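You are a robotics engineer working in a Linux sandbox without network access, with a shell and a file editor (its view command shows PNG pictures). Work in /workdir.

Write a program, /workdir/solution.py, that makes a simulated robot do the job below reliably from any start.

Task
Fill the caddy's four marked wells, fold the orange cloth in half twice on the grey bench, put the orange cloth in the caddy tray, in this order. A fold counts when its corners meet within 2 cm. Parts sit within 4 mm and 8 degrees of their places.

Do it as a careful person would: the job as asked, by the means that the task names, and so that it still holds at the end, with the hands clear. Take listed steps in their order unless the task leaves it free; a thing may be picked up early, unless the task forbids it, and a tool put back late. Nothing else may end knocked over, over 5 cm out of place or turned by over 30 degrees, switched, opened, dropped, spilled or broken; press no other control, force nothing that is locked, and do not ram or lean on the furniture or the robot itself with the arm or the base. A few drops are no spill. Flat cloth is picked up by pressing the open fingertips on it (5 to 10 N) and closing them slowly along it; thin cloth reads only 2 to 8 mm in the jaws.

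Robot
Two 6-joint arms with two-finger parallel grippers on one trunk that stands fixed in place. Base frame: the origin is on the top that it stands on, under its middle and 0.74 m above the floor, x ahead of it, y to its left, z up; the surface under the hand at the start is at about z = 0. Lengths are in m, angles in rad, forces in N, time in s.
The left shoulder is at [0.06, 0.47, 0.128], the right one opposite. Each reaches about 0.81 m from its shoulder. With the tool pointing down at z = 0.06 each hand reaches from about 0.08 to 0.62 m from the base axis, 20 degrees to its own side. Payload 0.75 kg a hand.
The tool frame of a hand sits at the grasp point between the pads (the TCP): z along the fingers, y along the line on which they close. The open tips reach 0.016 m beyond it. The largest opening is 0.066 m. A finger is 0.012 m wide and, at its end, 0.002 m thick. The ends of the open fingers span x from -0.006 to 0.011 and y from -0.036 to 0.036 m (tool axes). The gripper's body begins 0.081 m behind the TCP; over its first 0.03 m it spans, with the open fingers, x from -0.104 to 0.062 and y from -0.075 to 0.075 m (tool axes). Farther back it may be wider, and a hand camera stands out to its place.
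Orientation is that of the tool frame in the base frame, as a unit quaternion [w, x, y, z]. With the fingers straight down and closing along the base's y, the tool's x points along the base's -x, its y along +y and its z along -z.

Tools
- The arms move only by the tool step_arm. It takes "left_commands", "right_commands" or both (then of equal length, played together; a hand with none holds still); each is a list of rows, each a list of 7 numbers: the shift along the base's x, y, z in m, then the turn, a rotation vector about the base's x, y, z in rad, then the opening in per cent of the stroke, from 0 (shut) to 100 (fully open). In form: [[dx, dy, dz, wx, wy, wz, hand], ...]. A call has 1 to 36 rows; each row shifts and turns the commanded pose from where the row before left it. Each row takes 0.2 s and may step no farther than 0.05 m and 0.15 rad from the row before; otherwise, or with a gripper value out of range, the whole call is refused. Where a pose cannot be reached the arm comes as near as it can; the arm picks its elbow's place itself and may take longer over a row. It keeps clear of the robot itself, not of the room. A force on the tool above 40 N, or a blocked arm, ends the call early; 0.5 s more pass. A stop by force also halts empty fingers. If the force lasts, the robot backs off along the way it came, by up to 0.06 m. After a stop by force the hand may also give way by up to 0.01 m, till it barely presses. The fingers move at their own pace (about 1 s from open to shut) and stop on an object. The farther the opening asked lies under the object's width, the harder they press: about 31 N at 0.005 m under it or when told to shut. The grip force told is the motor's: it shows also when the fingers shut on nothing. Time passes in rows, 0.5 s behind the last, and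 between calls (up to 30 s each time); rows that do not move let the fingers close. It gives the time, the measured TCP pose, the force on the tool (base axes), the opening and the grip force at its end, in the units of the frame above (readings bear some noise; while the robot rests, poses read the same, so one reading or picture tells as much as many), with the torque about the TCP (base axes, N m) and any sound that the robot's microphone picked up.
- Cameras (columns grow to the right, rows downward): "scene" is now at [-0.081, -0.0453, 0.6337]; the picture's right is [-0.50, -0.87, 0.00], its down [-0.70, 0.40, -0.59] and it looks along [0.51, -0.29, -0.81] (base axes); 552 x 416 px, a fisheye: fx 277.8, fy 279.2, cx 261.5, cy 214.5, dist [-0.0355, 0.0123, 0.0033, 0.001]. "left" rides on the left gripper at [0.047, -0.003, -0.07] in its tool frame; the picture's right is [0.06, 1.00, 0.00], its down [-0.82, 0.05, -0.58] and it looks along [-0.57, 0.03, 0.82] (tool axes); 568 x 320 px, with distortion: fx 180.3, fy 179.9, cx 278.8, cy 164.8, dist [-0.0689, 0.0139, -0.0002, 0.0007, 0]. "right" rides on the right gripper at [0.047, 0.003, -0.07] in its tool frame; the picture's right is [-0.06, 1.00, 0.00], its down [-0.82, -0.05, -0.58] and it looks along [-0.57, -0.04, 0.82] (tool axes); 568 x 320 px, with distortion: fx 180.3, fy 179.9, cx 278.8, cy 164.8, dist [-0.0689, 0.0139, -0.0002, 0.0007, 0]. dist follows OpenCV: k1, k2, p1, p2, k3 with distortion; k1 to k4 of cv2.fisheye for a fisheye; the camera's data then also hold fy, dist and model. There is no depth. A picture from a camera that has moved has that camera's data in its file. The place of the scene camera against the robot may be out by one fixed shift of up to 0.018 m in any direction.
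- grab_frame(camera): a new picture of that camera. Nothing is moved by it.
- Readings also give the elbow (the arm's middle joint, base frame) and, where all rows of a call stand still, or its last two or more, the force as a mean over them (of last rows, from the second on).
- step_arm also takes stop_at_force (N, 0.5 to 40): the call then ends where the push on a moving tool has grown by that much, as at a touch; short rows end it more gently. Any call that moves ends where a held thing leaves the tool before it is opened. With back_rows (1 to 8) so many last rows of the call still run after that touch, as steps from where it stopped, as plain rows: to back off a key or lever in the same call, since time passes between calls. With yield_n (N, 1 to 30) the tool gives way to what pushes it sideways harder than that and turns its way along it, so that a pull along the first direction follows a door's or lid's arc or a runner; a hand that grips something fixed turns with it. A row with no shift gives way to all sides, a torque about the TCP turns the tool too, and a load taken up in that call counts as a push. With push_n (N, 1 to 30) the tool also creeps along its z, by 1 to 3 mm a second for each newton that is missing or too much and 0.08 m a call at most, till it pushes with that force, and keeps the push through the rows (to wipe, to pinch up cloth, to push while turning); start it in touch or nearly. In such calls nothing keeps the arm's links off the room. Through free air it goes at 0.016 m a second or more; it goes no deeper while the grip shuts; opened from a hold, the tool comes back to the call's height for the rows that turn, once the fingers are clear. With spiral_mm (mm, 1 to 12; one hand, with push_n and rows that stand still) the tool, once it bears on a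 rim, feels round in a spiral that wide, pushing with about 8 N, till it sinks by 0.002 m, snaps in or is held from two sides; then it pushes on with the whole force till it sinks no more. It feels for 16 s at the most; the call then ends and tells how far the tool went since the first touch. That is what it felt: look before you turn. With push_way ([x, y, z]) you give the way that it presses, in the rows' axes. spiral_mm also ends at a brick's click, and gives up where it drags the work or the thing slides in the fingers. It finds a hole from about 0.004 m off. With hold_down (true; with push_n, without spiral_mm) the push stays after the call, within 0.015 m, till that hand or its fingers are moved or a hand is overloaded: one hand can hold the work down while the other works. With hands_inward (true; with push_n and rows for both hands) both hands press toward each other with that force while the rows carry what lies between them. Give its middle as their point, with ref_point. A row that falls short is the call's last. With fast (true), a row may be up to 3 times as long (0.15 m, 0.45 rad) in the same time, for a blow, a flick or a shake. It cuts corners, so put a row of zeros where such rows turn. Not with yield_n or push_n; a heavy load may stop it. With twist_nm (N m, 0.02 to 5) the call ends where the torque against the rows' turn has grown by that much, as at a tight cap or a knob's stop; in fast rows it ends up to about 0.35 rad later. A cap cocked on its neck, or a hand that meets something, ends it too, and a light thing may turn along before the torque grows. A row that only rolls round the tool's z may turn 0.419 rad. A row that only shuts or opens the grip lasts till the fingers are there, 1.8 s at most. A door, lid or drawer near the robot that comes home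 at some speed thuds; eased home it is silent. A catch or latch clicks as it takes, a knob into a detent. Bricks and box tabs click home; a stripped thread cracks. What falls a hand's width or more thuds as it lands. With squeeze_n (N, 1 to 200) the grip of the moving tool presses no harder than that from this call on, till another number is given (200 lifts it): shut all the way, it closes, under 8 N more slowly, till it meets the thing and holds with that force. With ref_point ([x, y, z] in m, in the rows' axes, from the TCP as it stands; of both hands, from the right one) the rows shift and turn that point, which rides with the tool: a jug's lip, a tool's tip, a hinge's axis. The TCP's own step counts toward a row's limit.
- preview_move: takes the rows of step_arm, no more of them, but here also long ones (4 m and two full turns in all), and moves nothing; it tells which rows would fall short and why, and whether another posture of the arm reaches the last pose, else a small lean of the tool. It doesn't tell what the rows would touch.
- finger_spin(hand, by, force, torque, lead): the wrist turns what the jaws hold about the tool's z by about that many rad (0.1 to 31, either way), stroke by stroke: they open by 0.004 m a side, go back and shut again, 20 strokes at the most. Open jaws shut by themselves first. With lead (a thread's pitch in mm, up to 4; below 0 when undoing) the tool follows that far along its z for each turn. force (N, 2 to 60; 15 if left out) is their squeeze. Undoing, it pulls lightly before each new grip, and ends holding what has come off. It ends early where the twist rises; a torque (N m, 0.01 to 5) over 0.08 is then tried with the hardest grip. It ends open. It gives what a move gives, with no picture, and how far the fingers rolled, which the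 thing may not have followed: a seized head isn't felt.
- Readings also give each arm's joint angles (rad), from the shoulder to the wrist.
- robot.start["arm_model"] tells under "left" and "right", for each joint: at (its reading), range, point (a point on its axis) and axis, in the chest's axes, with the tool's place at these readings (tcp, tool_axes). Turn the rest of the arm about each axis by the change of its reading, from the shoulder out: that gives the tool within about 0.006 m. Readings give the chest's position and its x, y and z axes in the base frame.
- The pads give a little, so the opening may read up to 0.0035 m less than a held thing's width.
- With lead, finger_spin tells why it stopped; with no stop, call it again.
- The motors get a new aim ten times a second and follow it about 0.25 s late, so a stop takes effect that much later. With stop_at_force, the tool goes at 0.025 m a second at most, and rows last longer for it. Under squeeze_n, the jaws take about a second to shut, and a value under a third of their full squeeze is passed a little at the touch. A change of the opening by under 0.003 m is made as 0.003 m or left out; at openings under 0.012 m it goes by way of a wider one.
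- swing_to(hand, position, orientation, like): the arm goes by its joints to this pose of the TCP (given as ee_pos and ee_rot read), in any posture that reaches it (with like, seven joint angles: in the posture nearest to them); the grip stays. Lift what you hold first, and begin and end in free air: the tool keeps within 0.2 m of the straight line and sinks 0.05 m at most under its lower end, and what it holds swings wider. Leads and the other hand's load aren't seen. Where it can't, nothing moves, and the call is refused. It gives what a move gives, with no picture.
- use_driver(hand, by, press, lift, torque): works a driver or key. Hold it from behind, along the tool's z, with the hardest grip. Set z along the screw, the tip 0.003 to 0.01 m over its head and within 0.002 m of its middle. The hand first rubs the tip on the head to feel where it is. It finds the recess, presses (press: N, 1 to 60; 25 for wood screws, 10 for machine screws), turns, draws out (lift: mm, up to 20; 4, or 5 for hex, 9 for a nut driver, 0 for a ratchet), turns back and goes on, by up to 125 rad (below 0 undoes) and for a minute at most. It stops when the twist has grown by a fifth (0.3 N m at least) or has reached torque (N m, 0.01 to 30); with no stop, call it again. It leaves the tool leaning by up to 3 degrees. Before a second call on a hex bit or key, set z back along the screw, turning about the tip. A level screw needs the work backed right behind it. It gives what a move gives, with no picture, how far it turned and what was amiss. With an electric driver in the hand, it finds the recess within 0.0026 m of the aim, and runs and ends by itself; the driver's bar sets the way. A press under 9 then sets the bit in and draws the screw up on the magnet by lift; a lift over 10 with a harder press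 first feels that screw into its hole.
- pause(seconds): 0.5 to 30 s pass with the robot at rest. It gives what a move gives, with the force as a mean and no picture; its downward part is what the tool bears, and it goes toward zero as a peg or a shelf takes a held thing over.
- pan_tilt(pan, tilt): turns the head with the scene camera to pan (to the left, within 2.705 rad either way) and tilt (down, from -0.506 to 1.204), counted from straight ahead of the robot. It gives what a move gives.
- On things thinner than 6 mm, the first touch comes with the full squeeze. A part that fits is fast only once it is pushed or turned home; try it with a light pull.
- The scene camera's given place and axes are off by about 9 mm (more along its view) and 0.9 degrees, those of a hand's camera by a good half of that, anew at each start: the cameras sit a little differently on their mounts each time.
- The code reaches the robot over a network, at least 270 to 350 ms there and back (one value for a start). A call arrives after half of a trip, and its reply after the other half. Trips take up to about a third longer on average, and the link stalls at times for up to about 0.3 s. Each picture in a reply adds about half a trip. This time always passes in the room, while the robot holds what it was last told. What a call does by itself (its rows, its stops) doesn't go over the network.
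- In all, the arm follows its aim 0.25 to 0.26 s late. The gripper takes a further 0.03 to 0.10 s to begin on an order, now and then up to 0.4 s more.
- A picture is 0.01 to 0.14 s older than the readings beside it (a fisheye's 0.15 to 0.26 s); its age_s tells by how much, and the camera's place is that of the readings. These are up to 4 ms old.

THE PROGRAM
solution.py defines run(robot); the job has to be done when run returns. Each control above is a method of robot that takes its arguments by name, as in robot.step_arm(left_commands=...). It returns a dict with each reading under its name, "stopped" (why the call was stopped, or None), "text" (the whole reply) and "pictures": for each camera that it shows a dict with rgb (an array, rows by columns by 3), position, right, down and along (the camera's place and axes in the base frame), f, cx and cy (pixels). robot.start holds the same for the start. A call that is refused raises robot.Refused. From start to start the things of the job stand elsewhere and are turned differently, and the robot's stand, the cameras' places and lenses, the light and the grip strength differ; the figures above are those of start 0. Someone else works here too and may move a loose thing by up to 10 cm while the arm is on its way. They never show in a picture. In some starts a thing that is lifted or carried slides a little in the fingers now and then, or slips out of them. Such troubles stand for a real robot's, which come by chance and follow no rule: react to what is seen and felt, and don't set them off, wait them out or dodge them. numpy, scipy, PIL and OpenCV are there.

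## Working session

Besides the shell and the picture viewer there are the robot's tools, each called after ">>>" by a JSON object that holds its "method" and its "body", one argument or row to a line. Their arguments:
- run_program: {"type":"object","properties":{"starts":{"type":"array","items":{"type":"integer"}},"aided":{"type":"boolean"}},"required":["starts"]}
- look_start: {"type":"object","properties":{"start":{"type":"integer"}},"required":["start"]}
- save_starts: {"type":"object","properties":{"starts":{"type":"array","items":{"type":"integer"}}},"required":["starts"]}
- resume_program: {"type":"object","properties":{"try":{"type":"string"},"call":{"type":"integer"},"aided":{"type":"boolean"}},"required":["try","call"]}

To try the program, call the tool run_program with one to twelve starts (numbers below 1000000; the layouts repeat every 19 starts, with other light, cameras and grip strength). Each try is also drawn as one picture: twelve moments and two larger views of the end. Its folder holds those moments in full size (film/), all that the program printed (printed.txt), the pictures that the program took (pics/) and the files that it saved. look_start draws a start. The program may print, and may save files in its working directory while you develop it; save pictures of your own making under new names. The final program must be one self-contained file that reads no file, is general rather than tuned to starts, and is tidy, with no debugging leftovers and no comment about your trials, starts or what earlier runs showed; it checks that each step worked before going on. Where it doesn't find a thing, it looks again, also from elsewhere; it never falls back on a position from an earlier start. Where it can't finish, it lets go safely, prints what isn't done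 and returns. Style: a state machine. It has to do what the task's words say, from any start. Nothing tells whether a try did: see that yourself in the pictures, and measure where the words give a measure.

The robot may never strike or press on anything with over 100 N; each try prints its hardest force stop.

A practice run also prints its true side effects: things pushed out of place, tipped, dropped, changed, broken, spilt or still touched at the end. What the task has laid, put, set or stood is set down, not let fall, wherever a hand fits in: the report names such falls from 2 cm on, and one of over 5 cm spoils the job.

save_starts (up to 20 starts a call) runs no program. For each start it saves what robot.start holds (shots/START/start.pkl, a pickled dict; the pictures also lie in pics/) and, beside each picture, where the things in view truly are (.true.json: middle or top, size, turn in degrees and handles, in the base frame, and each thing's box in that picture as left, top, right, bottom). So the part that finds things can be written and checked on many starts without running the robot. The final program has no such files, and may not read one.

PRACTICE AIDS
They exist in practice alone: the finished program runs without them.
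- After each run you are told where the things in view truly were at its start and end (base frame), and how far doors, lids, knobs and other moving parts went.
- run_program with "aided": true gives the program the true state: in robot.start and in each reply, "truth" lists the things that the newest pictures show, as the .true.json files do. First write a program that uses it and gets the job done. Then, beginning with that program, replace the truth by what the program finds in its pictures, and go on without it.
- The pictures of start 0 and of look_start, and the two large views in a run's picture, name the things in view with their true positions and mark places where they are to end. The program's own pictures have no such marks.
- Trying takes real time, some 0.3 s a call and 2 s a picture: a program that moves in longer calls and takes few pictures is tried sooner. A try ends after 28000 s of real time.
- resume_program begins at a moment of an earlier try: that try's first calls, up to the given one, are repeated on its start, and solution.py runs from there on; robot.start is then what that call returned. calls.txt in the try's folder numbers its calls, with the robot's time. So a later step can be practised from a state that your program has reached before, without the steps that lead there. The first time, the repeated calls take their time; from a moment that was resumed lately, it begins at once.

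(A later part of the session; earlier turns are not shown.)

```bash
cd /workdir; cat dev/p3_arms.py; cat dev/p7_dbg.py; cat dev/build.sh
```

```text
# ---------------------------------------------------------------- the robot

class Setback(Exception):
    """A step did not go as planned."""


class Arms:
    """Moves the soft arms to absolute poses, closing the loop on their readings, and takes pictures."""

    def __init__(self, robot):
        self.robot, self.reply = robot, robot.start
        self.pose, self.opening, self.mount, self.offsets = {}, {}, {}, {}
        self.take(robot.start)
        self.aim = dict(self.pose)
        for hand in HANDS:
            tcp, axes = self.pose[hand]
            view = View(robot.start["pictures"][hand])
            self.opening[hand] = STROKE if self.gap(hand) > 0.05 else 0.0
            self.mount[hand] = ((view.origin - tcp) @ axes, view.axes @ axes)
            self.offsets[hand] = [finger_offset(view, tcp, axes, self.gap(hand))]

    def take(self, reply):
        self.reply = reply
        for hand in HANDS:
            w, x, y, z = reply[hand + "_ee_rot"]
            self.pose[hand] = (np.array(reply[hand + "_ee_pos"], float), Rotation.from_quat([x, y, z, w]).as_matrix())

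    def gap(self, hand):
        return self.reply[hand + "_finger_gap"]

    def squeeze(self, hand):
        return self.reply[hand + "_finger_force"]

    def point(self, hand, local):
        tcp, axes = self.pose[hand]
        return tcp + axes @ local

    def play(self, rows, **options):
        """Plays rows of (shift, turn, opening in m); a stop that was not asked for is a setback."""
        for begin in range(0, len(next(iter(rows.values()))), 36):
            commands = {hand + "_commands": [[*map(float, row[:6]), float(np.clip(100 * row[6] / STROKE, 0, 100))]
                                             for row in rows[hand][begin:begin + 36]] for hand in rows}
            self.take(self.robot.step_arm(**commands, **options))
            if self.reply["stopped"]:
                log("STOP", self.reply["stopped"])  #D
                self.aim.update({hand: self.pose[hand] for hand in rows})
                if "stop_at_force" in options:
                    return
                raise Setback(self.reply["stopped"])

    def move(self, paths, step=0.04, trust=0.5, rest=0, **options):
        """Runs each hand through its list of poses. The share trust of the present lag is taken to last."""
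        rows = {hand: [] for hand in paths}
        for hand in paths:
            (aim, axes), (tcp, read) = self.aim[hand], self.pose[hand]
            self.aim[hand] = (aim + trust * (tcp - aim), turn(trust * turn_between(axes, read)) @ axes)
        for goals in zip(*paths.values()):
            goals = [within_reach(hand, *goal) for hand, goal in zip(paths, goals)]
            legs = {hand: np.r_[goal - self.aim[hand][0], turn_between(self.aim[hand][1], axes)]
                    for hand, (goal, axes) in zip(paths, goals)}
            count = 1 + int(max(max(np.linalg.norm(leg[:3]) / step, np.linalg.norm(leg[3:]) / 0.14)
                                for leg in legs.values()))
            for hand, goal in zip(paths, goals):
                rows[hand] += [np.r_[legs[hand] / count, self.opening[hand]]] * count
                self.aim[hand] = goal
        for hand in paths:
            rows[hand] += [np.r_[np.zeros(6), self.opening[hand]]] * rest
        self.play(rows, **options)
        for hand in paths: log("   move", hand, self.aim[hand][0], "lag", (1000 * (self.pose[hand][0] - self.aim[hand][0])).round(1), np.degrees(turn_between(self.aim[hand][1], self.pose[hand][1])).round(1), "F", self.reply[hand + "_wrist_force"], self.gap(hand), self.squeeze(hand))  #D
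        if any(np.linalg.norm(self.aim[hand][0] - self.pose[hand][0]) > 0.05 for hand in paths):
            log(self.reply["text"])  #D
            self.aim.update({hand: self.pose[hand] for hand in paths})
            raise Setback("the arm fell short of its aim")

    def shift(self, shifts, step=0.04, **options):
        """Shifts the command of each hand by so much, whatever its lag."""
        self.move({hand: [(self.aim[hand][0] + by, self.aim[hand][1])] for hand, by in shifts.items()},
                  step=step, trust=0.0, **options)

    def jacobian(self, hand):
        """The shift and turn of the tool (rows) for a turn of each joint (columns)."""
        (tcp, axes), elbow = self.pose[hand], np.array(self.reply[hand + "_elbow"])
        wrist = tcp - WRIST_TO_TCP * axes[:, 2]
        fore, across = unit(wrist - elbow), way(outward(hand, wrist) + np.pi / 2)
        joints = ((UP, SHOULDER[hand]), (across, SHOULDER[hand]), (across, elbow),
                  (fore, wrist), (unit(np.cross(fore, axes[:, 2])), wrist), (axes[:, 2], wrist))
        return np.array([np.r_[np.cross(axis, tcp - point), axis] for axis, point in joints]).T

    def run_up(self, hand, by):
        """Poses to the command shifted by so much, with each joint arriving the way it turns when the tool sinks."""
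        jacobian, (aim, axes) = self.jacobian(hand), self.aim[hand]
        sides = np.sign(np.linalg.lstsq(jacobian, np.r_[-UP, 0, 0, 0], rcond=None)[0] + [0.2, 9, 0, 0.1, 0, 0.1])
        back = -jacobian @ (sides * SLACK)
        return [(aim + by + back[:3], turn(back[3:]) @ axes)] * 2 + [(aim + by, axes)]

    def settle(self, goals, local, tolerance, tries=3, run_up=False):
        """Nudges the hands until the point local (tool axes) of each reads at its goal.

        A run-up takes the play out of the joints, so that the hand can go on straight down from there."""
        for attempt in range(tries):
            misses = {hand: goal - self.point(hand, local) for hand, goal in goals.items()}
            log("   settle", [(1000 * m).round(1) for m in misses.values()])  #D
            if all(np.linalg.norm(miss / tolerance) < 1 for miss in misses.values()) and (attempt or not run_up):
                return
            misses = {hand: miss * min(1, 0.02 / np.linalg.norm(miss)) for hand, miss in misses.items()}
            if run_up:
                self.move({hand: self.run_up(hand, miss) for hand, miss in misses.items()}, 0.014, 0.0)
            else:
                self.shift(misses, 0.008)

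    def grip(self, openings, rows=1, **options):
        """Changes the openings over so many rows."""
        ramps = {hand: np.linspace(self.opening[hand], goal, rows + 1)[1:] for hand, goal in openings.items()}
        self.opening.update(openings)
        self.play({hand: [np.r_[np.zeros(6), opening] for opening in (*ramp, ramp[-1])]
                   for hand, ramp in ramps.items()}, **options)
        for hand in openings: log("   grip", hand, self.gap(hand), self.squeeze(hand), self.pose[hand][0], self.reply[hand + "_wrist_force"])  #D

    def touch(self, hands, force):
        """Lets the hands sink until they press down with that force."""
        for _ in range(12):
            before = {hand: self.pose[hand][0][2] for hand in hands}
            self.press({hand: self.opening[hand] for hand in hands}, force, 3)
            if all(before[hand] - self.pose[hand][0][2] < 0.003 for hand in hands):
                return
        raise Setback("the hand found nothing to rest on")

    def press(self, openings, force, rows):
        """Changes the openings while the hands keep pressing down."""
        try:
            self.grip(openings, rows, push_n=force, push_way=[0, 0, -1])
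        finally:
            for hand in openings:
                self.aim[hand] = (self.pose[hand][0] - (0 if self.reply["stopped"] else 0.008) * UP, self.aim[hand][1])

    def look(self, camera):
        """A picture; that of a hand has its mounting error taken out and the fingers marked."""
        view = View(self.robot.grab_frame(camera=camera)["pictures"][camera])
        if camera in HANDS:
            place, facing = self.mount[camera]
            axes = Rotation.from_matrix(view.axes.T @ facing).as_matrix()
            tcp, offsets = view.origin - axes @ place, self.offsets[camera]
            self.pose[camera] = (tcp, axes)
            if len(offsets) < 3 and self.gap(camera) > STROKE - 0.001:
                offsets.append(finger_offset(view, tcp, axes, self.gap(camera)))
                log("offsets", offsets)  #D
            view.origin = view.origin - axes @ max(offsets, key=lambda offset: offset[1])[0]
            view.free = ~finger_cover(view, tcp, axes, self.gap(camera))
        return view

    def head(self, pan, tilt):
        self.take(self.robot.pan_tilt(pan=pan, tilt=tilt))


# ---------------------------------------------------------------- room for the hands

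def hand_points(gap):
    """Points on the outside of a gripper with its camera (tool axes)."""
    sections = [(0.016, -0.002, 0.008, 0.002), (0.002, -0.008, 0.013, 0.007), (-0.012, -0.012, 0.016, 0.011),
                (-0.026, -0.016, 0.019, 0.016), (-0.04, -0.02, 0.023, 0.021), (-0.053, -0.024, 0.03, 0.034),
                (-0.07, -0.024, 0.03, 0.04)]
    fingers = [[x, side * (gap / 2 + y), z] for z, back, front, thick in sections
               for x in (back, front) for y in (0, thick) for side in (-1, 1)]
    body = [[x, y, -0.085] for x in np.linspace(-0.104, 0.062, 8) for y in np.linspace(-0.075, 0.075, 7)
            if x > -0.05 or abs(y) < 0.03]
    camera = [[x, y, z] for x, z in ((0.035, -0.06), (0.05, -0.062), (0.066, -0.08)) for y in (-0.022, 0, 0.022)]
    return np.array(fingers + body + camera)


def clearance(points, obstacles):
    """Least distance of points from the bench's back wall and from obstacles, rows of (x, y, radius, top)."""
    beside = np.linalg.norm(points[:, None, :2] - obstacles[:, :2], axis=2) - obstacles[:, 2]
    above = points[:, 2:] - obstacles[:, 3]
    apart = np.where((beside > 0) & (above > 0), np.hypot(beside, above), np.maximum(beside, above))
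    return min(apart.min(), WALL_X - points[:, 0].max())


def spin_of(hand, pose):
    """How far the hand is turned from having its camera on the shoulder's side."""
    return wrap(bearing(np.cross(pose[1][:, 1], UP)) - outward(hand, pose[0]))


def route(hand, start, goal, points, obstacles, margin=0.025):
    """Poses up, across and down that keep points (tool axes) clear of the obstacles and the wrist within its roll."""
    stops = [start, goal]
    if abs(spin_of(hand, start) - spin_of(hand, goal)) > 2.2:
        middle = (start[0] + goal[0]) / 2
        stops.insert(1, (middle, tool_axes(outward(hand, middle), 0.3)))
    sweep = np.vstack([a[0] + t * (b[0] - a[0]) + points @ (turn(t * turn_between(a[1], b[1])) @ a[1]).T
                       for a, b in zip(stops, stops[1:]) for t in np.linspace(0, 1, 14)])
    lift = max(0.0, margin - sweep[:, 2].min())
    for obstacle in obstacles[obstacles[:, 3] < TALL]:
        near = np.linalg.norm(sweep[:, :2] - obstacle[:2], axis=1) < obstacle[2] + margin
        lift = max(lift, obstacle[3] + margin - sweep[near, 2].min(initial=1.0))
    return [(point + lift * UP, axes) for point, axes in stops] + [goal]

import time, pickle  #D
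np.set_printoptions(precision=4, suppress=True, linewidth=220)  #D
DBG = dict(n=0, file=None, truth=None, count=0)  #D
def log(*a):  #D
    DBG["file"] = DBG["file"] or open("log.txt", "w")  #D
    print(f"#{DBG['n']}", *a, file=DBG["file"], flush=True)  #D
def draw(view, pixels, save=False, colour=(0, 255, 255), k=2):  #D
    if not hasattr(view, "im"): view.im = cv2.resize(np.uint8(np.clip(view.rgb * 170, 0, 255))[..., ::-1].copy(), None, fx=k, fy=k, interpolation=cv2.INTER_CUBIC)  #D
    for p in np.clip(pixels, -999, 999): cv2.circle(view.im, (int((p[0] + .5) * k), int((p[1] + .5) * k)), 1, colour, -1)  #D
    cv2.imwrite(f"d{DBG['n']:04d}.jpg", view.im)  #D
def keep(name, image): cv2.imwrite(f"{name}{DBG['n']:04d}.jpg", image)  #D
class Spy:  #D
    def __init__(s, robot): s.r, s.start, s.Refused, s.f = robot, robot.start, robot.Refused, open("data.pkl", "wb"); DBG["truth"] = robot.start.get("truth")  #D
    def __getattr__(s, name):  #D
        def call(**k):  #D
            r = getattr(s.r, name)(**k); DBG["n"] += 1  #D
            if r.get("truth"): DBG["truth"] = r["truth"]  #D
            q = {a: v for a, v in r.items() if a != "pictures"}; q["pictures"] = {c: {a: v for a, v in p.items() if a != "rgb"} for c, p in (r.get("pictures") or {}).items()}  #D
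            pickle.dump(dict(n=DBG["n"], name=name, k=k, r=q), s.f); s.f.flush()  #D
            return r  #D
        return call  #D
#!/bin/bash
# build.sh [final]
cd /workdir
if [ "$1" = final ]; then for f in dev/p[1-9]_*.py; do case $f in *dbg*) continue;; esac; grep -v '  #D$' $f; [ $f != dev/p8_job.py ] && echo; done > solution.py
else for f in dev/p[1-9]_*.py $1; do cat $f; echo; done > solution.py; fi
python -c "import solution" && wc -l solution.py
```

```bash
cd /workdir; cat dev/p8_job.py
```

```text
# ---------------------------------------------------------------- the job

PARK = {"left": (np.array([0.22, 0.5, 0.25]), tool_axes(0.0)), "right": (np.array([0.25, -0.47, 0.25]), tool_axes(0.0))}
LOOKOUTS = (("right", (0.28, -0.2, 0.3)), ("left", (0.28, 0.15, 0.3)), ("right", (0.45, -0.2, 0.26)),
            ("left", (0.45, 0.15, 0.26)))
SLIDES = [(slid, turned) for turned in (0.0, 0.2, -0.2, 0.45, -0.45)        # how a part may have moved in the fingers
          for slid in (0.0, 0.007, 0.014, 0.021, 0.028, 0.035, 0.042, -0.007)]
PART_TRIES = 12


class Job:
    """A state machine: each state does one step, checks it and returns the state that follows."""

    def __init__(self, robot):
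        self.arms = Arms(robot)
        self.caddy = None
        self.caddy_seen = None          # the caddy as the scene camera has it
        self.caddy_error = None         # the caddy as the right hand has it, in the axes of caddy_seen
        self.parts = {}                 # where each part was last seen
        self.seated = set()
        self.misses = []                # (part, place) where a closer look did not find it
        self.tries = Counter()
        self.move = None                # the move under way
        self.held = None                # pose of the held part in tool axes
        self.clutter = np.zeros((0, 4))

    # ------------------------------------------------------------ shared steps

    def obstacles(self, but=None):
        rows = [POLE, self.clutter] + [footprint(part, pose) for part, pose in self.parts.items() if part is not but]
        if self.caddy is not None:
            corners = self.caddy.outline(margin=-0.004)
            for a, b in zip(corners, np.roll(corners, 1, axis=0)):
                rows += [[[*spot[:2], 0.004, Caddy.TOP]] for spot in np.linspace(a, b, 12)]
        return np.vstack(rows)

    def travel(self, hand, goal, load=None, but=None, step=0.045):
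        """Takes a hand, with the points of its load (tool axes), to a pose over whatever stands between."""
        points = hand_points(self.arms.opening[hand])
        points = points if load is None else np.vstack([points, load])
        self.arms.move({hand: route(hand, self.arms.pose[hand], goal, points, self.obstacles(but))}, step)

    def park(self):
        arms, paths = self.arms, {}
        for hand in HANDS:
            tcp, axes = arms.pose[hand]
            if np.linalg.norm(tcp - PARK[hand][0]) > 0.04:
                start = (level(tcp, max(tcp[2], 0.2)), axes)
                poses = route(hand, start, PARK[hand], hand_points(STROKE), self.obstacles())
                paths[hand] = [start] + poses + poses[-1:] * (4 - len(poses))
        if paths:
            arms.move(paths, 0.048)

    def overview(self):
        """Parks the hands and takes a scene picture, in which the caddy is found anew."""
        self.park()
        for pan in (0.0, -0.45, 0.45):
            self.arms.head(pan, 1.0)
            view = self.arms.look("scene")
            if self.seated:
                middle, yaws, spread = self.caddy.origin, self.caddy.yaw + np.arange(-0.6, 0.61, 0.15), 0.16
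            else:
                middle, yaws, spread = np.array([0.38, -0.1, 0.0]), np.arange(0, 6.28, 0.17), 0.33
            score, caddy = Caddy.search(view, middle, yaws, spread)
            log("overview caddy", score)  #D
            if score > 0.3:
                self.caddy_seen = Caddy.search(view, caddy.origin, caddy.yaw + np.arange(-0.15, 0.16, 0.02), 0.02)[1]
                self.place_caddy(self.caddy_seen)
                return view
        raise Setback("the caddy is not in sight")

    def place_caddy(self, caddy):
        self.caddy = caddy
        self.parts.update({part: caddy.seat(part) for part in self.seated})

    def map_clutter(self, view):
        """Notes where the bench is not bare, leaving out the caddy and the parts."""
        plan = Plan((0.36, 0.0), 0.62, 0.004)
        known = np.any([view.mask("teal", 0.5)] + [part.cover(view, pose, 0.008) for part, pose in self.parts.items()], 0)
        busy = plan.lay(view, ((view.sat > 0.14) | (view.val < 0.55)) & ~known) > 0.5
        busy &= plan.fill(self.caddy.outline(margin=0.03)) == 0
        busy &= (plan.points[..., 0] > 0.08) & (plan.points[..., 0] < WALL_X - 0.03)
        spots, counts = np.unique(np.round(plan.points[busy][:, :2] / 0.02), axis=0, return_counts=True)
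        spots = 0.02 * spots[counts > 2]
        soft = view.holds(view.mask("orange"), view.project(np.c_[spots, np.zeros(len(spots))]))
        self.clutter = np.c_[spots, np.full(len(spots), 0.01), np.where(soft, 0.03, 0.042)]

    # ------------------------------------------------------------ filling the wells

    def locate(self, view, part):
        """Looks for a part anywhere in a picture but in its well, standing or lying; gives the fit and its pose."""
        def doubt(spot):
            failed = sum(other is part and np.linalg.norm(level(spot - place)) < 0.08 for other, place in self.misses)
            return 0.15 * failed + (0.3 if abs(spot[1]) > 0.42 else 0) + (1 if abs(spot[1]) > 0.7 else 0)

        free = view.free
        view.free = free & ~np.any([other.cover(view, self.caddy.seat(other), 0.006) for other in self.seated] + [~free], 0)
        score, pose = part.search(view, doubt)
        if score < 0.6 or self.tries[part]:
            fallen = part.search(view, doubt, lying=True)
            log("lying", fallen)  #D
            score, pose = max((score, pose), (fallen[0] - 0.05, fallen[1]), key=first)
        view.free = free
        log("locate", part.name, score, pose)  #D
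        return score, pose

    def in_well(self, view, part):
        """How well the picture fits the part standing in its well."""
        free, view.free = view.free, view.free & ~view.mask("teal", 0.5)
        score, _ = part.slide(view, self.caddy.seat(part), 0.007, 0.001)
        view.free = free
        log("in_well", part.name, score)  #D
        return score

    def survey(self):
        """Finds the caddy and the parts. One that was seated may be hidden; it counts unless it is seen elsewhere."""
        view = self.overview()
        self.parts = {}
        for part in PARTS:
            inside = self.in_well(view, part)
            score, pose = self.locate(view, part) if inside < 0.4 else (0.0, None)
            if score > (0.65 if part in self.seated else 0.35) and (
                    inside < 0.15 or np.linalg.norm(pose.foot - self.caddy.seat(part).foot) > 0.02):
                self.seated.discard(part)
                self.parts[part] = pose
            elif inside > 0.15:
                self.seated.add(part)
        self.place_caddy(self.caddy)
        self.map_clutter(view)
        if len(self.seated) == len(PARTS):
            return self.survey_cloth
        return self.choose_part if len(self.parts) == len(PARTS) else self.search_bench

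    def search_bench(self):
        """Looks through the hand cameras for the parts that the scene camera does not show."""
        for hand, point in LOOKOUTS:
            missing = [part for part in PARTS if part not in self.parts]
            if missing:
                self.arms.opening[hand] = STROKE
                self.travel(hand, (np.array(point), tool_axes(outward(hand, np.array(point)), 0.1)))
                view = self.arms.look(hand)
                for part in missing:
                    score, pose = self.locate(view, part)
                    if score > 0.3:
                        self.parts[part] = pose
                self.park()
        return self.choose_part

    def plan_for(self, part):
        """Straight into the well if that is comfortable, else first to a better place or back onto its foot."""
        pose, obstacles = self.parts[part], self.obstacles(part)
        if pose.axis[2] < 0.7:
            spots = free_spots(obstacles, self.caddy, level(pose.foot), 4)
            move = plan_move(part, pose, [Pose(spot, UP) for spot in spots], HANDS, (0.95, 1.05, 1.15), obstacles)
            turned = [Pose(spot + part.radius * UP - part.grip * axis, axis) for spot in spots[:2] for axis in ring(10)]
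            if not np.isfinite(move.cost):
                turned = [goal for goal in turned if any(
                    best_grasp(hand, part, goal, 1.0, obstacles)[0] < 5 for hand in HANDS)]
                move = plan_move(part, pose, turned, HANDS, (1.57, 1.3, 1.85, 1.05, 2.1), obstacles)
            return move
        move = plan_move(part, pose, [self.caddy.seat(part)], ["right"], (0.2, 0.1, 0.0, 0.3, 0.4, 0.5, 0.6), obstacles)
        if move.cost > 6:
            spots = free_spots(obstacles, self.caddy, np.array([0.25, -0.1, 0.0]), 3)
            goals = [Pose(spot, UP) for spot in spots if np.linalg.norm(spot - pose.foot) > 0.06]
            relay = plan_move(part, pose, goals, HANDS, (0.2, 0.0, 0.4, 0.6, 0.8), obstacles)
            move = min(move, relay._replace(cost=relay.cost + 6 + 3 * self.tries[part]), key=first)
        return move

    def choose_part(self):
        """Takes the far wells first, so that the hand camera has the empty ones under it."""
        waiting = [part for part in self.parts if part not in self.seated and self.tries[part] < PART_TRIES]
        for part in sorted(waiting, key=lambda part: -np.linalg.norm(self.caddy.seat(part).foot - SHOULDER["right"])):
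            self.move = self.plan_for(part)
            log("plan", part.name, self.move.cost, self.move.hand, self.move.goal)  #D
            if np.isfinite(self.move.cost):
                self.tries[part] += 1
                return self.approach_part
        return None

    def see_part(self, view, part, tracking):
        """Finds a loose part in a hand camera's picture, where it was last seen or near there."""
        def upright(pose):
            return np.r_[pose.axis[:2] / 0.05, pose.foot[2] / 0.012]

        def fallen(pose):
            return np.r_[pose.axis[2] / 0.1, (pose.foot[2] - part.radius) / 0.012]

        last = self.parts[part]
        best = part.fit(view, last, upright if last.axis[2] > 0.7 else fallen) if tracking else (0.0, None)
        for lying in (False, True):
            if best[0] < 0.5:
                score, pose = part.search(view, lambda spot: int(np.linalg.norm(level(spot - last.foot)) > 0.18), lying)
                if score > 0.35:
                    best = max(best, part.fit(view, pose, fallen if lying else upright), key=first)
        log("see_part", part.name, best)  #D
        if best[1]: draw(view, part.edges(view, best[1])[1])  #D
        return best[1] if best[0] > 0.4 else None

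    def approach_part(self):
        """Looks at the part from above and from close by, and plans anew if it is not as it was planned for."""
        _, part, hand, axes, _, _ = self.move
        arms = self.arms
        if np.linalg.norm(arms.pose[other_hand(hand)][0] - PARK[other_hand(hand)][0]) > 0.04:
            self.park()
        arms.opening[hand] = STROKE
        for close in (False, True):
            last = self.parts[part]
            tcp = grasp_at(part, last, axes)
            if close:
                arms.move({hand: [(level(tcp, arms.pose[hand][0][2]), axes), (tcp + 0.04 * UP, axes)]}, 0.025, 1.0)
            else:
                self.travel(hand, (tcp + 0.095 * axes[:, 2] / axes[2, 2], axes))
            pose = self.see_part(arms.look(hand), part, close)
            if pose is None:
                self.misses.append((part, last.foot))
                return self.survey
            self.parts[part] = pose
            moved = np.linalg.norm(level(pose.foot - last.foot))
            if moved > (0.015 if close else 0.05) or pose.axis @ last.axis < 0.97:
                arms.shift({hand: 0.06 * close * UP})
                return self.choose_part
        return self.grip_part

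    def grip_part(self):
        _, part, hand, axes, _, _ = self.move
        arms, pose = self.arms, self.parts[part]
        if pose.axis[2] < 0.7:
            axes = turn(np.cross(axes[:, 1], unit(axes[:, 1] - pose.axis * (axes[:, 1] @ pose.axis)))) @ axes
        tcp = grasp_at(part, pose, axes)
        arms.opening[hand] = min(STROKE, part.width + 0.02)
        arms.move({hand: [(level(tcp, arms.pose[hand][0][2]), axes), (tcp, axes)]}, 0.015, 1.0)
        arms.settle({hand: tcp}, np.zeros(3), np.array([0.002, 0.002, 0.003]))
        tcp, axes = arms.pose[hand]
        self.held = Pose((pose.foot - tcp) @ axes * [1, 0, 1], unit(pose.axis @ axes * [1, 0, 1]))
        arms.grip({hand: part.width + 0.004})
        arms.grip({hand: 0.0})
        self.check_grip()
        return self.carry_part

    def check_grip(self):
        if self.arms.gap(self.move.hand) < 0.008:
            raise Setback(f"the {self.move.part.name} is not in the fingers")

    def see_held(self, view):
        """Measures how the part sits in the fingers, where it may have slid or turned; gives its pose."""
        self.check_grip()
        part, (tcp, axes) = self.move.part, self.arms.pose[self.move.hand]
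        last = Pose(tcp + axes @ self.held.foot, axes @ self.held.axis)
        up = (tcp - last.foot) @ last.axis
        free, view.free = view.free, view.free & ~self.caddy.mouth(view, part)
        best = (part.agreement(view, last) + 0.06, last)
        for slid, turned in SLIDES:
            if best[0] < 0.4 or slid == turned == 0:
                axis = turn(turned * axes[:, 1]) @ last.axis
                guess = Pose(last.foot + up * last.axis - (up + slid) * axis, axis)

                def prior(pose):
                    off = pose.foot - guess.foot + (up + slid) * (pose.axis - axis)
                    return np.r_[off @ axes / [0.004, 0.0015, 0.008], (pose.axis - axis) @ axes / [0.06, 0.04, 0.06]]

                share, pose = part.fit(view, guess, prior)
                best = max(best, (share - 2 * abs(slid) - 0.2 * abs(turned), pose), key=first)
        pose = best[1] if best[0] > 0.25 else last
        log("see_held", round(best[0], 2), (1000 * self.held.foot).round(1), "->", (1000 * (pose.foot - tcp) @ axes).round(1), np.degrees(pose.axis @ axes).round(1))  #D
        draw(view, part.edges(view, pose)[1])  #D
        self.held = Pose((pose.foot - tcp) @ axes, pose.axis @ axes)
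        view.free = free & ~part.cover(view, pose)
        return pose

    def holding_at(self, foot, axis, axes):
        """The tool pose near these axes that puts the held part's foot and axis there."""
        axes = turn(np.cross(axes @ self.held.axis, axis)) @ axes
        return foot - axes @ self.held.foot, axes

    def load(self):
        """Points round both ends of the held part (tool axes)."""
        part, (foot, axis) = self.move.part, self.held
        return np.vstack([end + part.radius * ring(8) @ frame(axis).T for end in (foot, foot + part.height * axis)])

    def carry_part(self):
        """Lifts the part, finds the caddy through the hand's camera and takes the part over its well."""
        _, part, hand, _, axes, goal = self.move
        arms = self.arms
        arms.shift({hand: 0.05 * UP}, 0.015)
        self.see_held(arms.look(hand))
        if np.linalg.norm(goal.foot - self.caddy.seat(part).foot) > 0.001:
            return self.stand_part
        seen, error = self.caddy_seen, self.caddy_error
        if error:
            self.place_caddy(Caddy(seen.at(error.origin), seen.axes @ error.axes))
        tcp, axes = self.holding_at(self.caddy.seat(part).foot + 0.08 * UP, UP, axes)
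        lean = np.arccos(-axes[2, 2])
        steep = turn(max(lean - 0.22, 0.0) * axes[:, 1]) @ axes
        tcp = tcp + 0.01 * unit(level(-steep[:, 0]))
        while np.linalg.norm(tcp - WRIST_TO_TCP * steep[:, 2] - SHOULDER[hand]) > 0.58:
            tcp = tcp - 0.01 * way(outward(hand, tcp))
        self.travel(hand, (tcp, steep), self.load(), part, 0.03)
        view = arms.look(hand)
        self.see_held(view)
        score, found = Caddy.search(view, self.caddy.origin, self.caddy.yaw + np.arange(-0.6, 0.61, 0.05), 0.13)
        log("caddy search", score)  #D
        self.see_caddy(view, [self.caddy] + [found] * (score > 0.05), 0.01)
        seat = self.caddy.seat(part)
        if np.linalg.norm(seat.foot - goal.foot) > 0.05:
            cost, axes = best_grasp(hand, part, seat, lean, self.obstacles(part))
            if not np.isfinite(cost):
                raise Setback("the well is out of reach")
        self.travel(hand, self.holding_at(seat.foot + 0.05 * seat.axis, seat.axis, axes), self.load(), part, 0.02)
        return self.align_part

    def see_caddy(self, view, guesses, leeway):
        """Fits the caddy in a hand camera's picture, leaving out what the parts in its wells cover."""
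        def fit(guess):
            view.free = ~np.any([~free] + [part.cover(view, guess.seat(part), 0.002) for part in self.seated], 0)
            return guess.fit(view, self.move.part.well, leeway)

        free = view.free
        count, caddy = max(map(fit, guesses), key=first)
        if count < 45 and leeway > 0.003:
            shifted = [Caddy(guess.origin + shift, guess.axes) for guess in guesses
                       for shift in np.vstack([0.007 * ring(6), 0.015 * ring(10)])]
            count, caddy = max((count + 3, caddy), *map(fit, shifted), key=first)
        log("see_caddy", count, caddy.at(Caddy.WELLS[self.move.part.well]), np.degrees(caddy.axes[:2, 2]).round(1))  #D
        draw(view, view.project(caddy.at(caddy.edges(caddy.local(view.origin))[0])))  #D
        draw(view, caddy.match(view, 2)[1], colour=(0, 0, 255))  #D
        if count < (20 if leeway > 0.003 else 10):
            raise Setback("the wells cannot be made out")
        self.place_caddy(caddy)

    def see_offset(self, leeway):
        """From one picture of both: the held part's foot and axis against the mouth of its well (caddy axes)."""
        view = self.arms.look(self.move.hand)
        pose = self.see_held(view)
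        self.see_caddy(view, [self.caddy], leeway)
        miss, axis = self.caddy.local(pose.foot) - Caddy.WELLS[self.move.part.well], pose.axis @ self.caddy.axes
        log("OFFSET", (1000 * miss).round(1), np.degrees(axis[:2]).round(1))  #D
        return miss, np.linalg.norm(axis[:2])

    def align_part(self):
        """Brings the foot just over the well, upright."""
        part, hand, arms = self.move.part, self.move.hand, self.arms
        for look in range(6):
            miss, lean = self.see_offset(0.002 if look else 0.006)
            if look and np.linalg.norm(miss[:2]) < 0.0008 + 0.0002 * look and 0.001 < miss[2] < 0.009 and lean < 0.06:
                break
            mouth, up = self.caddy.at(Caddy.WELLS[part.well]), self.caddy.axes[:, 2]
            if lean > 0.03 or np.linalg.norm(miss[:2]) > 0.008:
                arms.move({hand: [self.holding_at(mouth + 0.018 * up, up, arms.pose[hand][1])]}, 0.015, 1.0)
            arms.settle({hand: mouth + 0.005 * up}, self.held.foot, np.array([0.0006, 0.0006, 0.002]), run_up=True)
        return self.seat_part

    def seat_part(self):
        """Lowers the part into the well, and lets go only when it is seen to be in."""
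        part, hand, arms = self.move.part, self.move.hand, self.arms
        up = self.caddy.axes[:, 2]
        arms.shift({hand: -0.016 * up}, 0.003)
        miss, _ = self.see_offset(0.002)
        if miss[2] > -0.004 or np.linalg.norm(miss[:2]) > 0.005:
            arms.shift({hand: 0.04 * UP}, 0.01)
            self.tries[part] += 1
            if self.tries[part] >= PART_TRIES:
                raise Setback(f"the {part.name} does not go into its well")
            return self.align_part
        arms.shift({hand: -(Caddy.TOP - Caddy.FLOOR + miss[2] + 0.001) * up}, 0.004)
        self.seated.add(part)
        self.parts[part] = self.caddy.seat(part)
        self.caddy_error = Caddy(self.caddy_seen.local(self.caddy.origin), self.caddy_seen.axes.T @ self.caddy.axes)
        return self.release_part

    def stand_part(self):
        """Sets the held part down on the bench."""
        _, part, hand, _, axes, goal = self.move
        self.travel(hand, self.holding_at(goal.foot + 0.035 * UP, goal.axis, axes), self.load(), part, 0.03)
        self.see_held(self.arms.look(hand))
        self.arms.move({hand: [self.holding_at(goal.foot + 0.012 * UP, goal.axis, axes)]}, 0.01, 1.0)
        self.arms.touch([hand], 3)
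        self.parts[part] = goal
        return self.release_part

    def release_part(self):
        hand, arms = self.move.hand, self.arms
        self.held = None
        arms.grip({hand: self.move.part.width + 0.014}, 3)
        arms.shift({hand: 0.09 * UP}, 0.02)
        return self.survey

    def survey_cloth(self):
        return None

    # ------------------------------------------------------------ setbacks

    def recover(self):
        """Puts back a part that is still held, frees the hands and starts from a new look."""
        arms = self.arms
        if self.held is not None and arms.gap(self.move.hand) > 0.008:
            if self.move.goal is self.parts[self.move.part]:
                return self.lower_part
            self.move = self.move._replace(place=self.move.pick, goal=self.parts[self.move.part])
            arms.shift({self.move.hand: 0.04 * UP}, 0.02)
            self.see_held(arms.look(self.move.hand))
            return self.stand_part
        self.held = None
        arms.grip({hand: max(arms.gap(hand), 0.045) for hand in HANDS})
        return self.survey

    def lower_part(self):
        """The last resort for a held part: straight down until it rests."""
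        self.held = None
        self.arms.touch([self.move.hand], 3)
        return self.release_part

    def run(self):
        state = self.survey
        while state and self.tries["setback"] < 12:
            log("== STATE", state.__name__, self.arms.reply["t"], self.move and self.move.part.name)  #D
            try:
                state = state()
            except Setback as setback:
                log("SETBACK", setback)  #D
                self.tries["setback"] += 1
                state = self.recover


def run(robot):
    robot = Spy(robot)  #D
    Job(robot).run()
```

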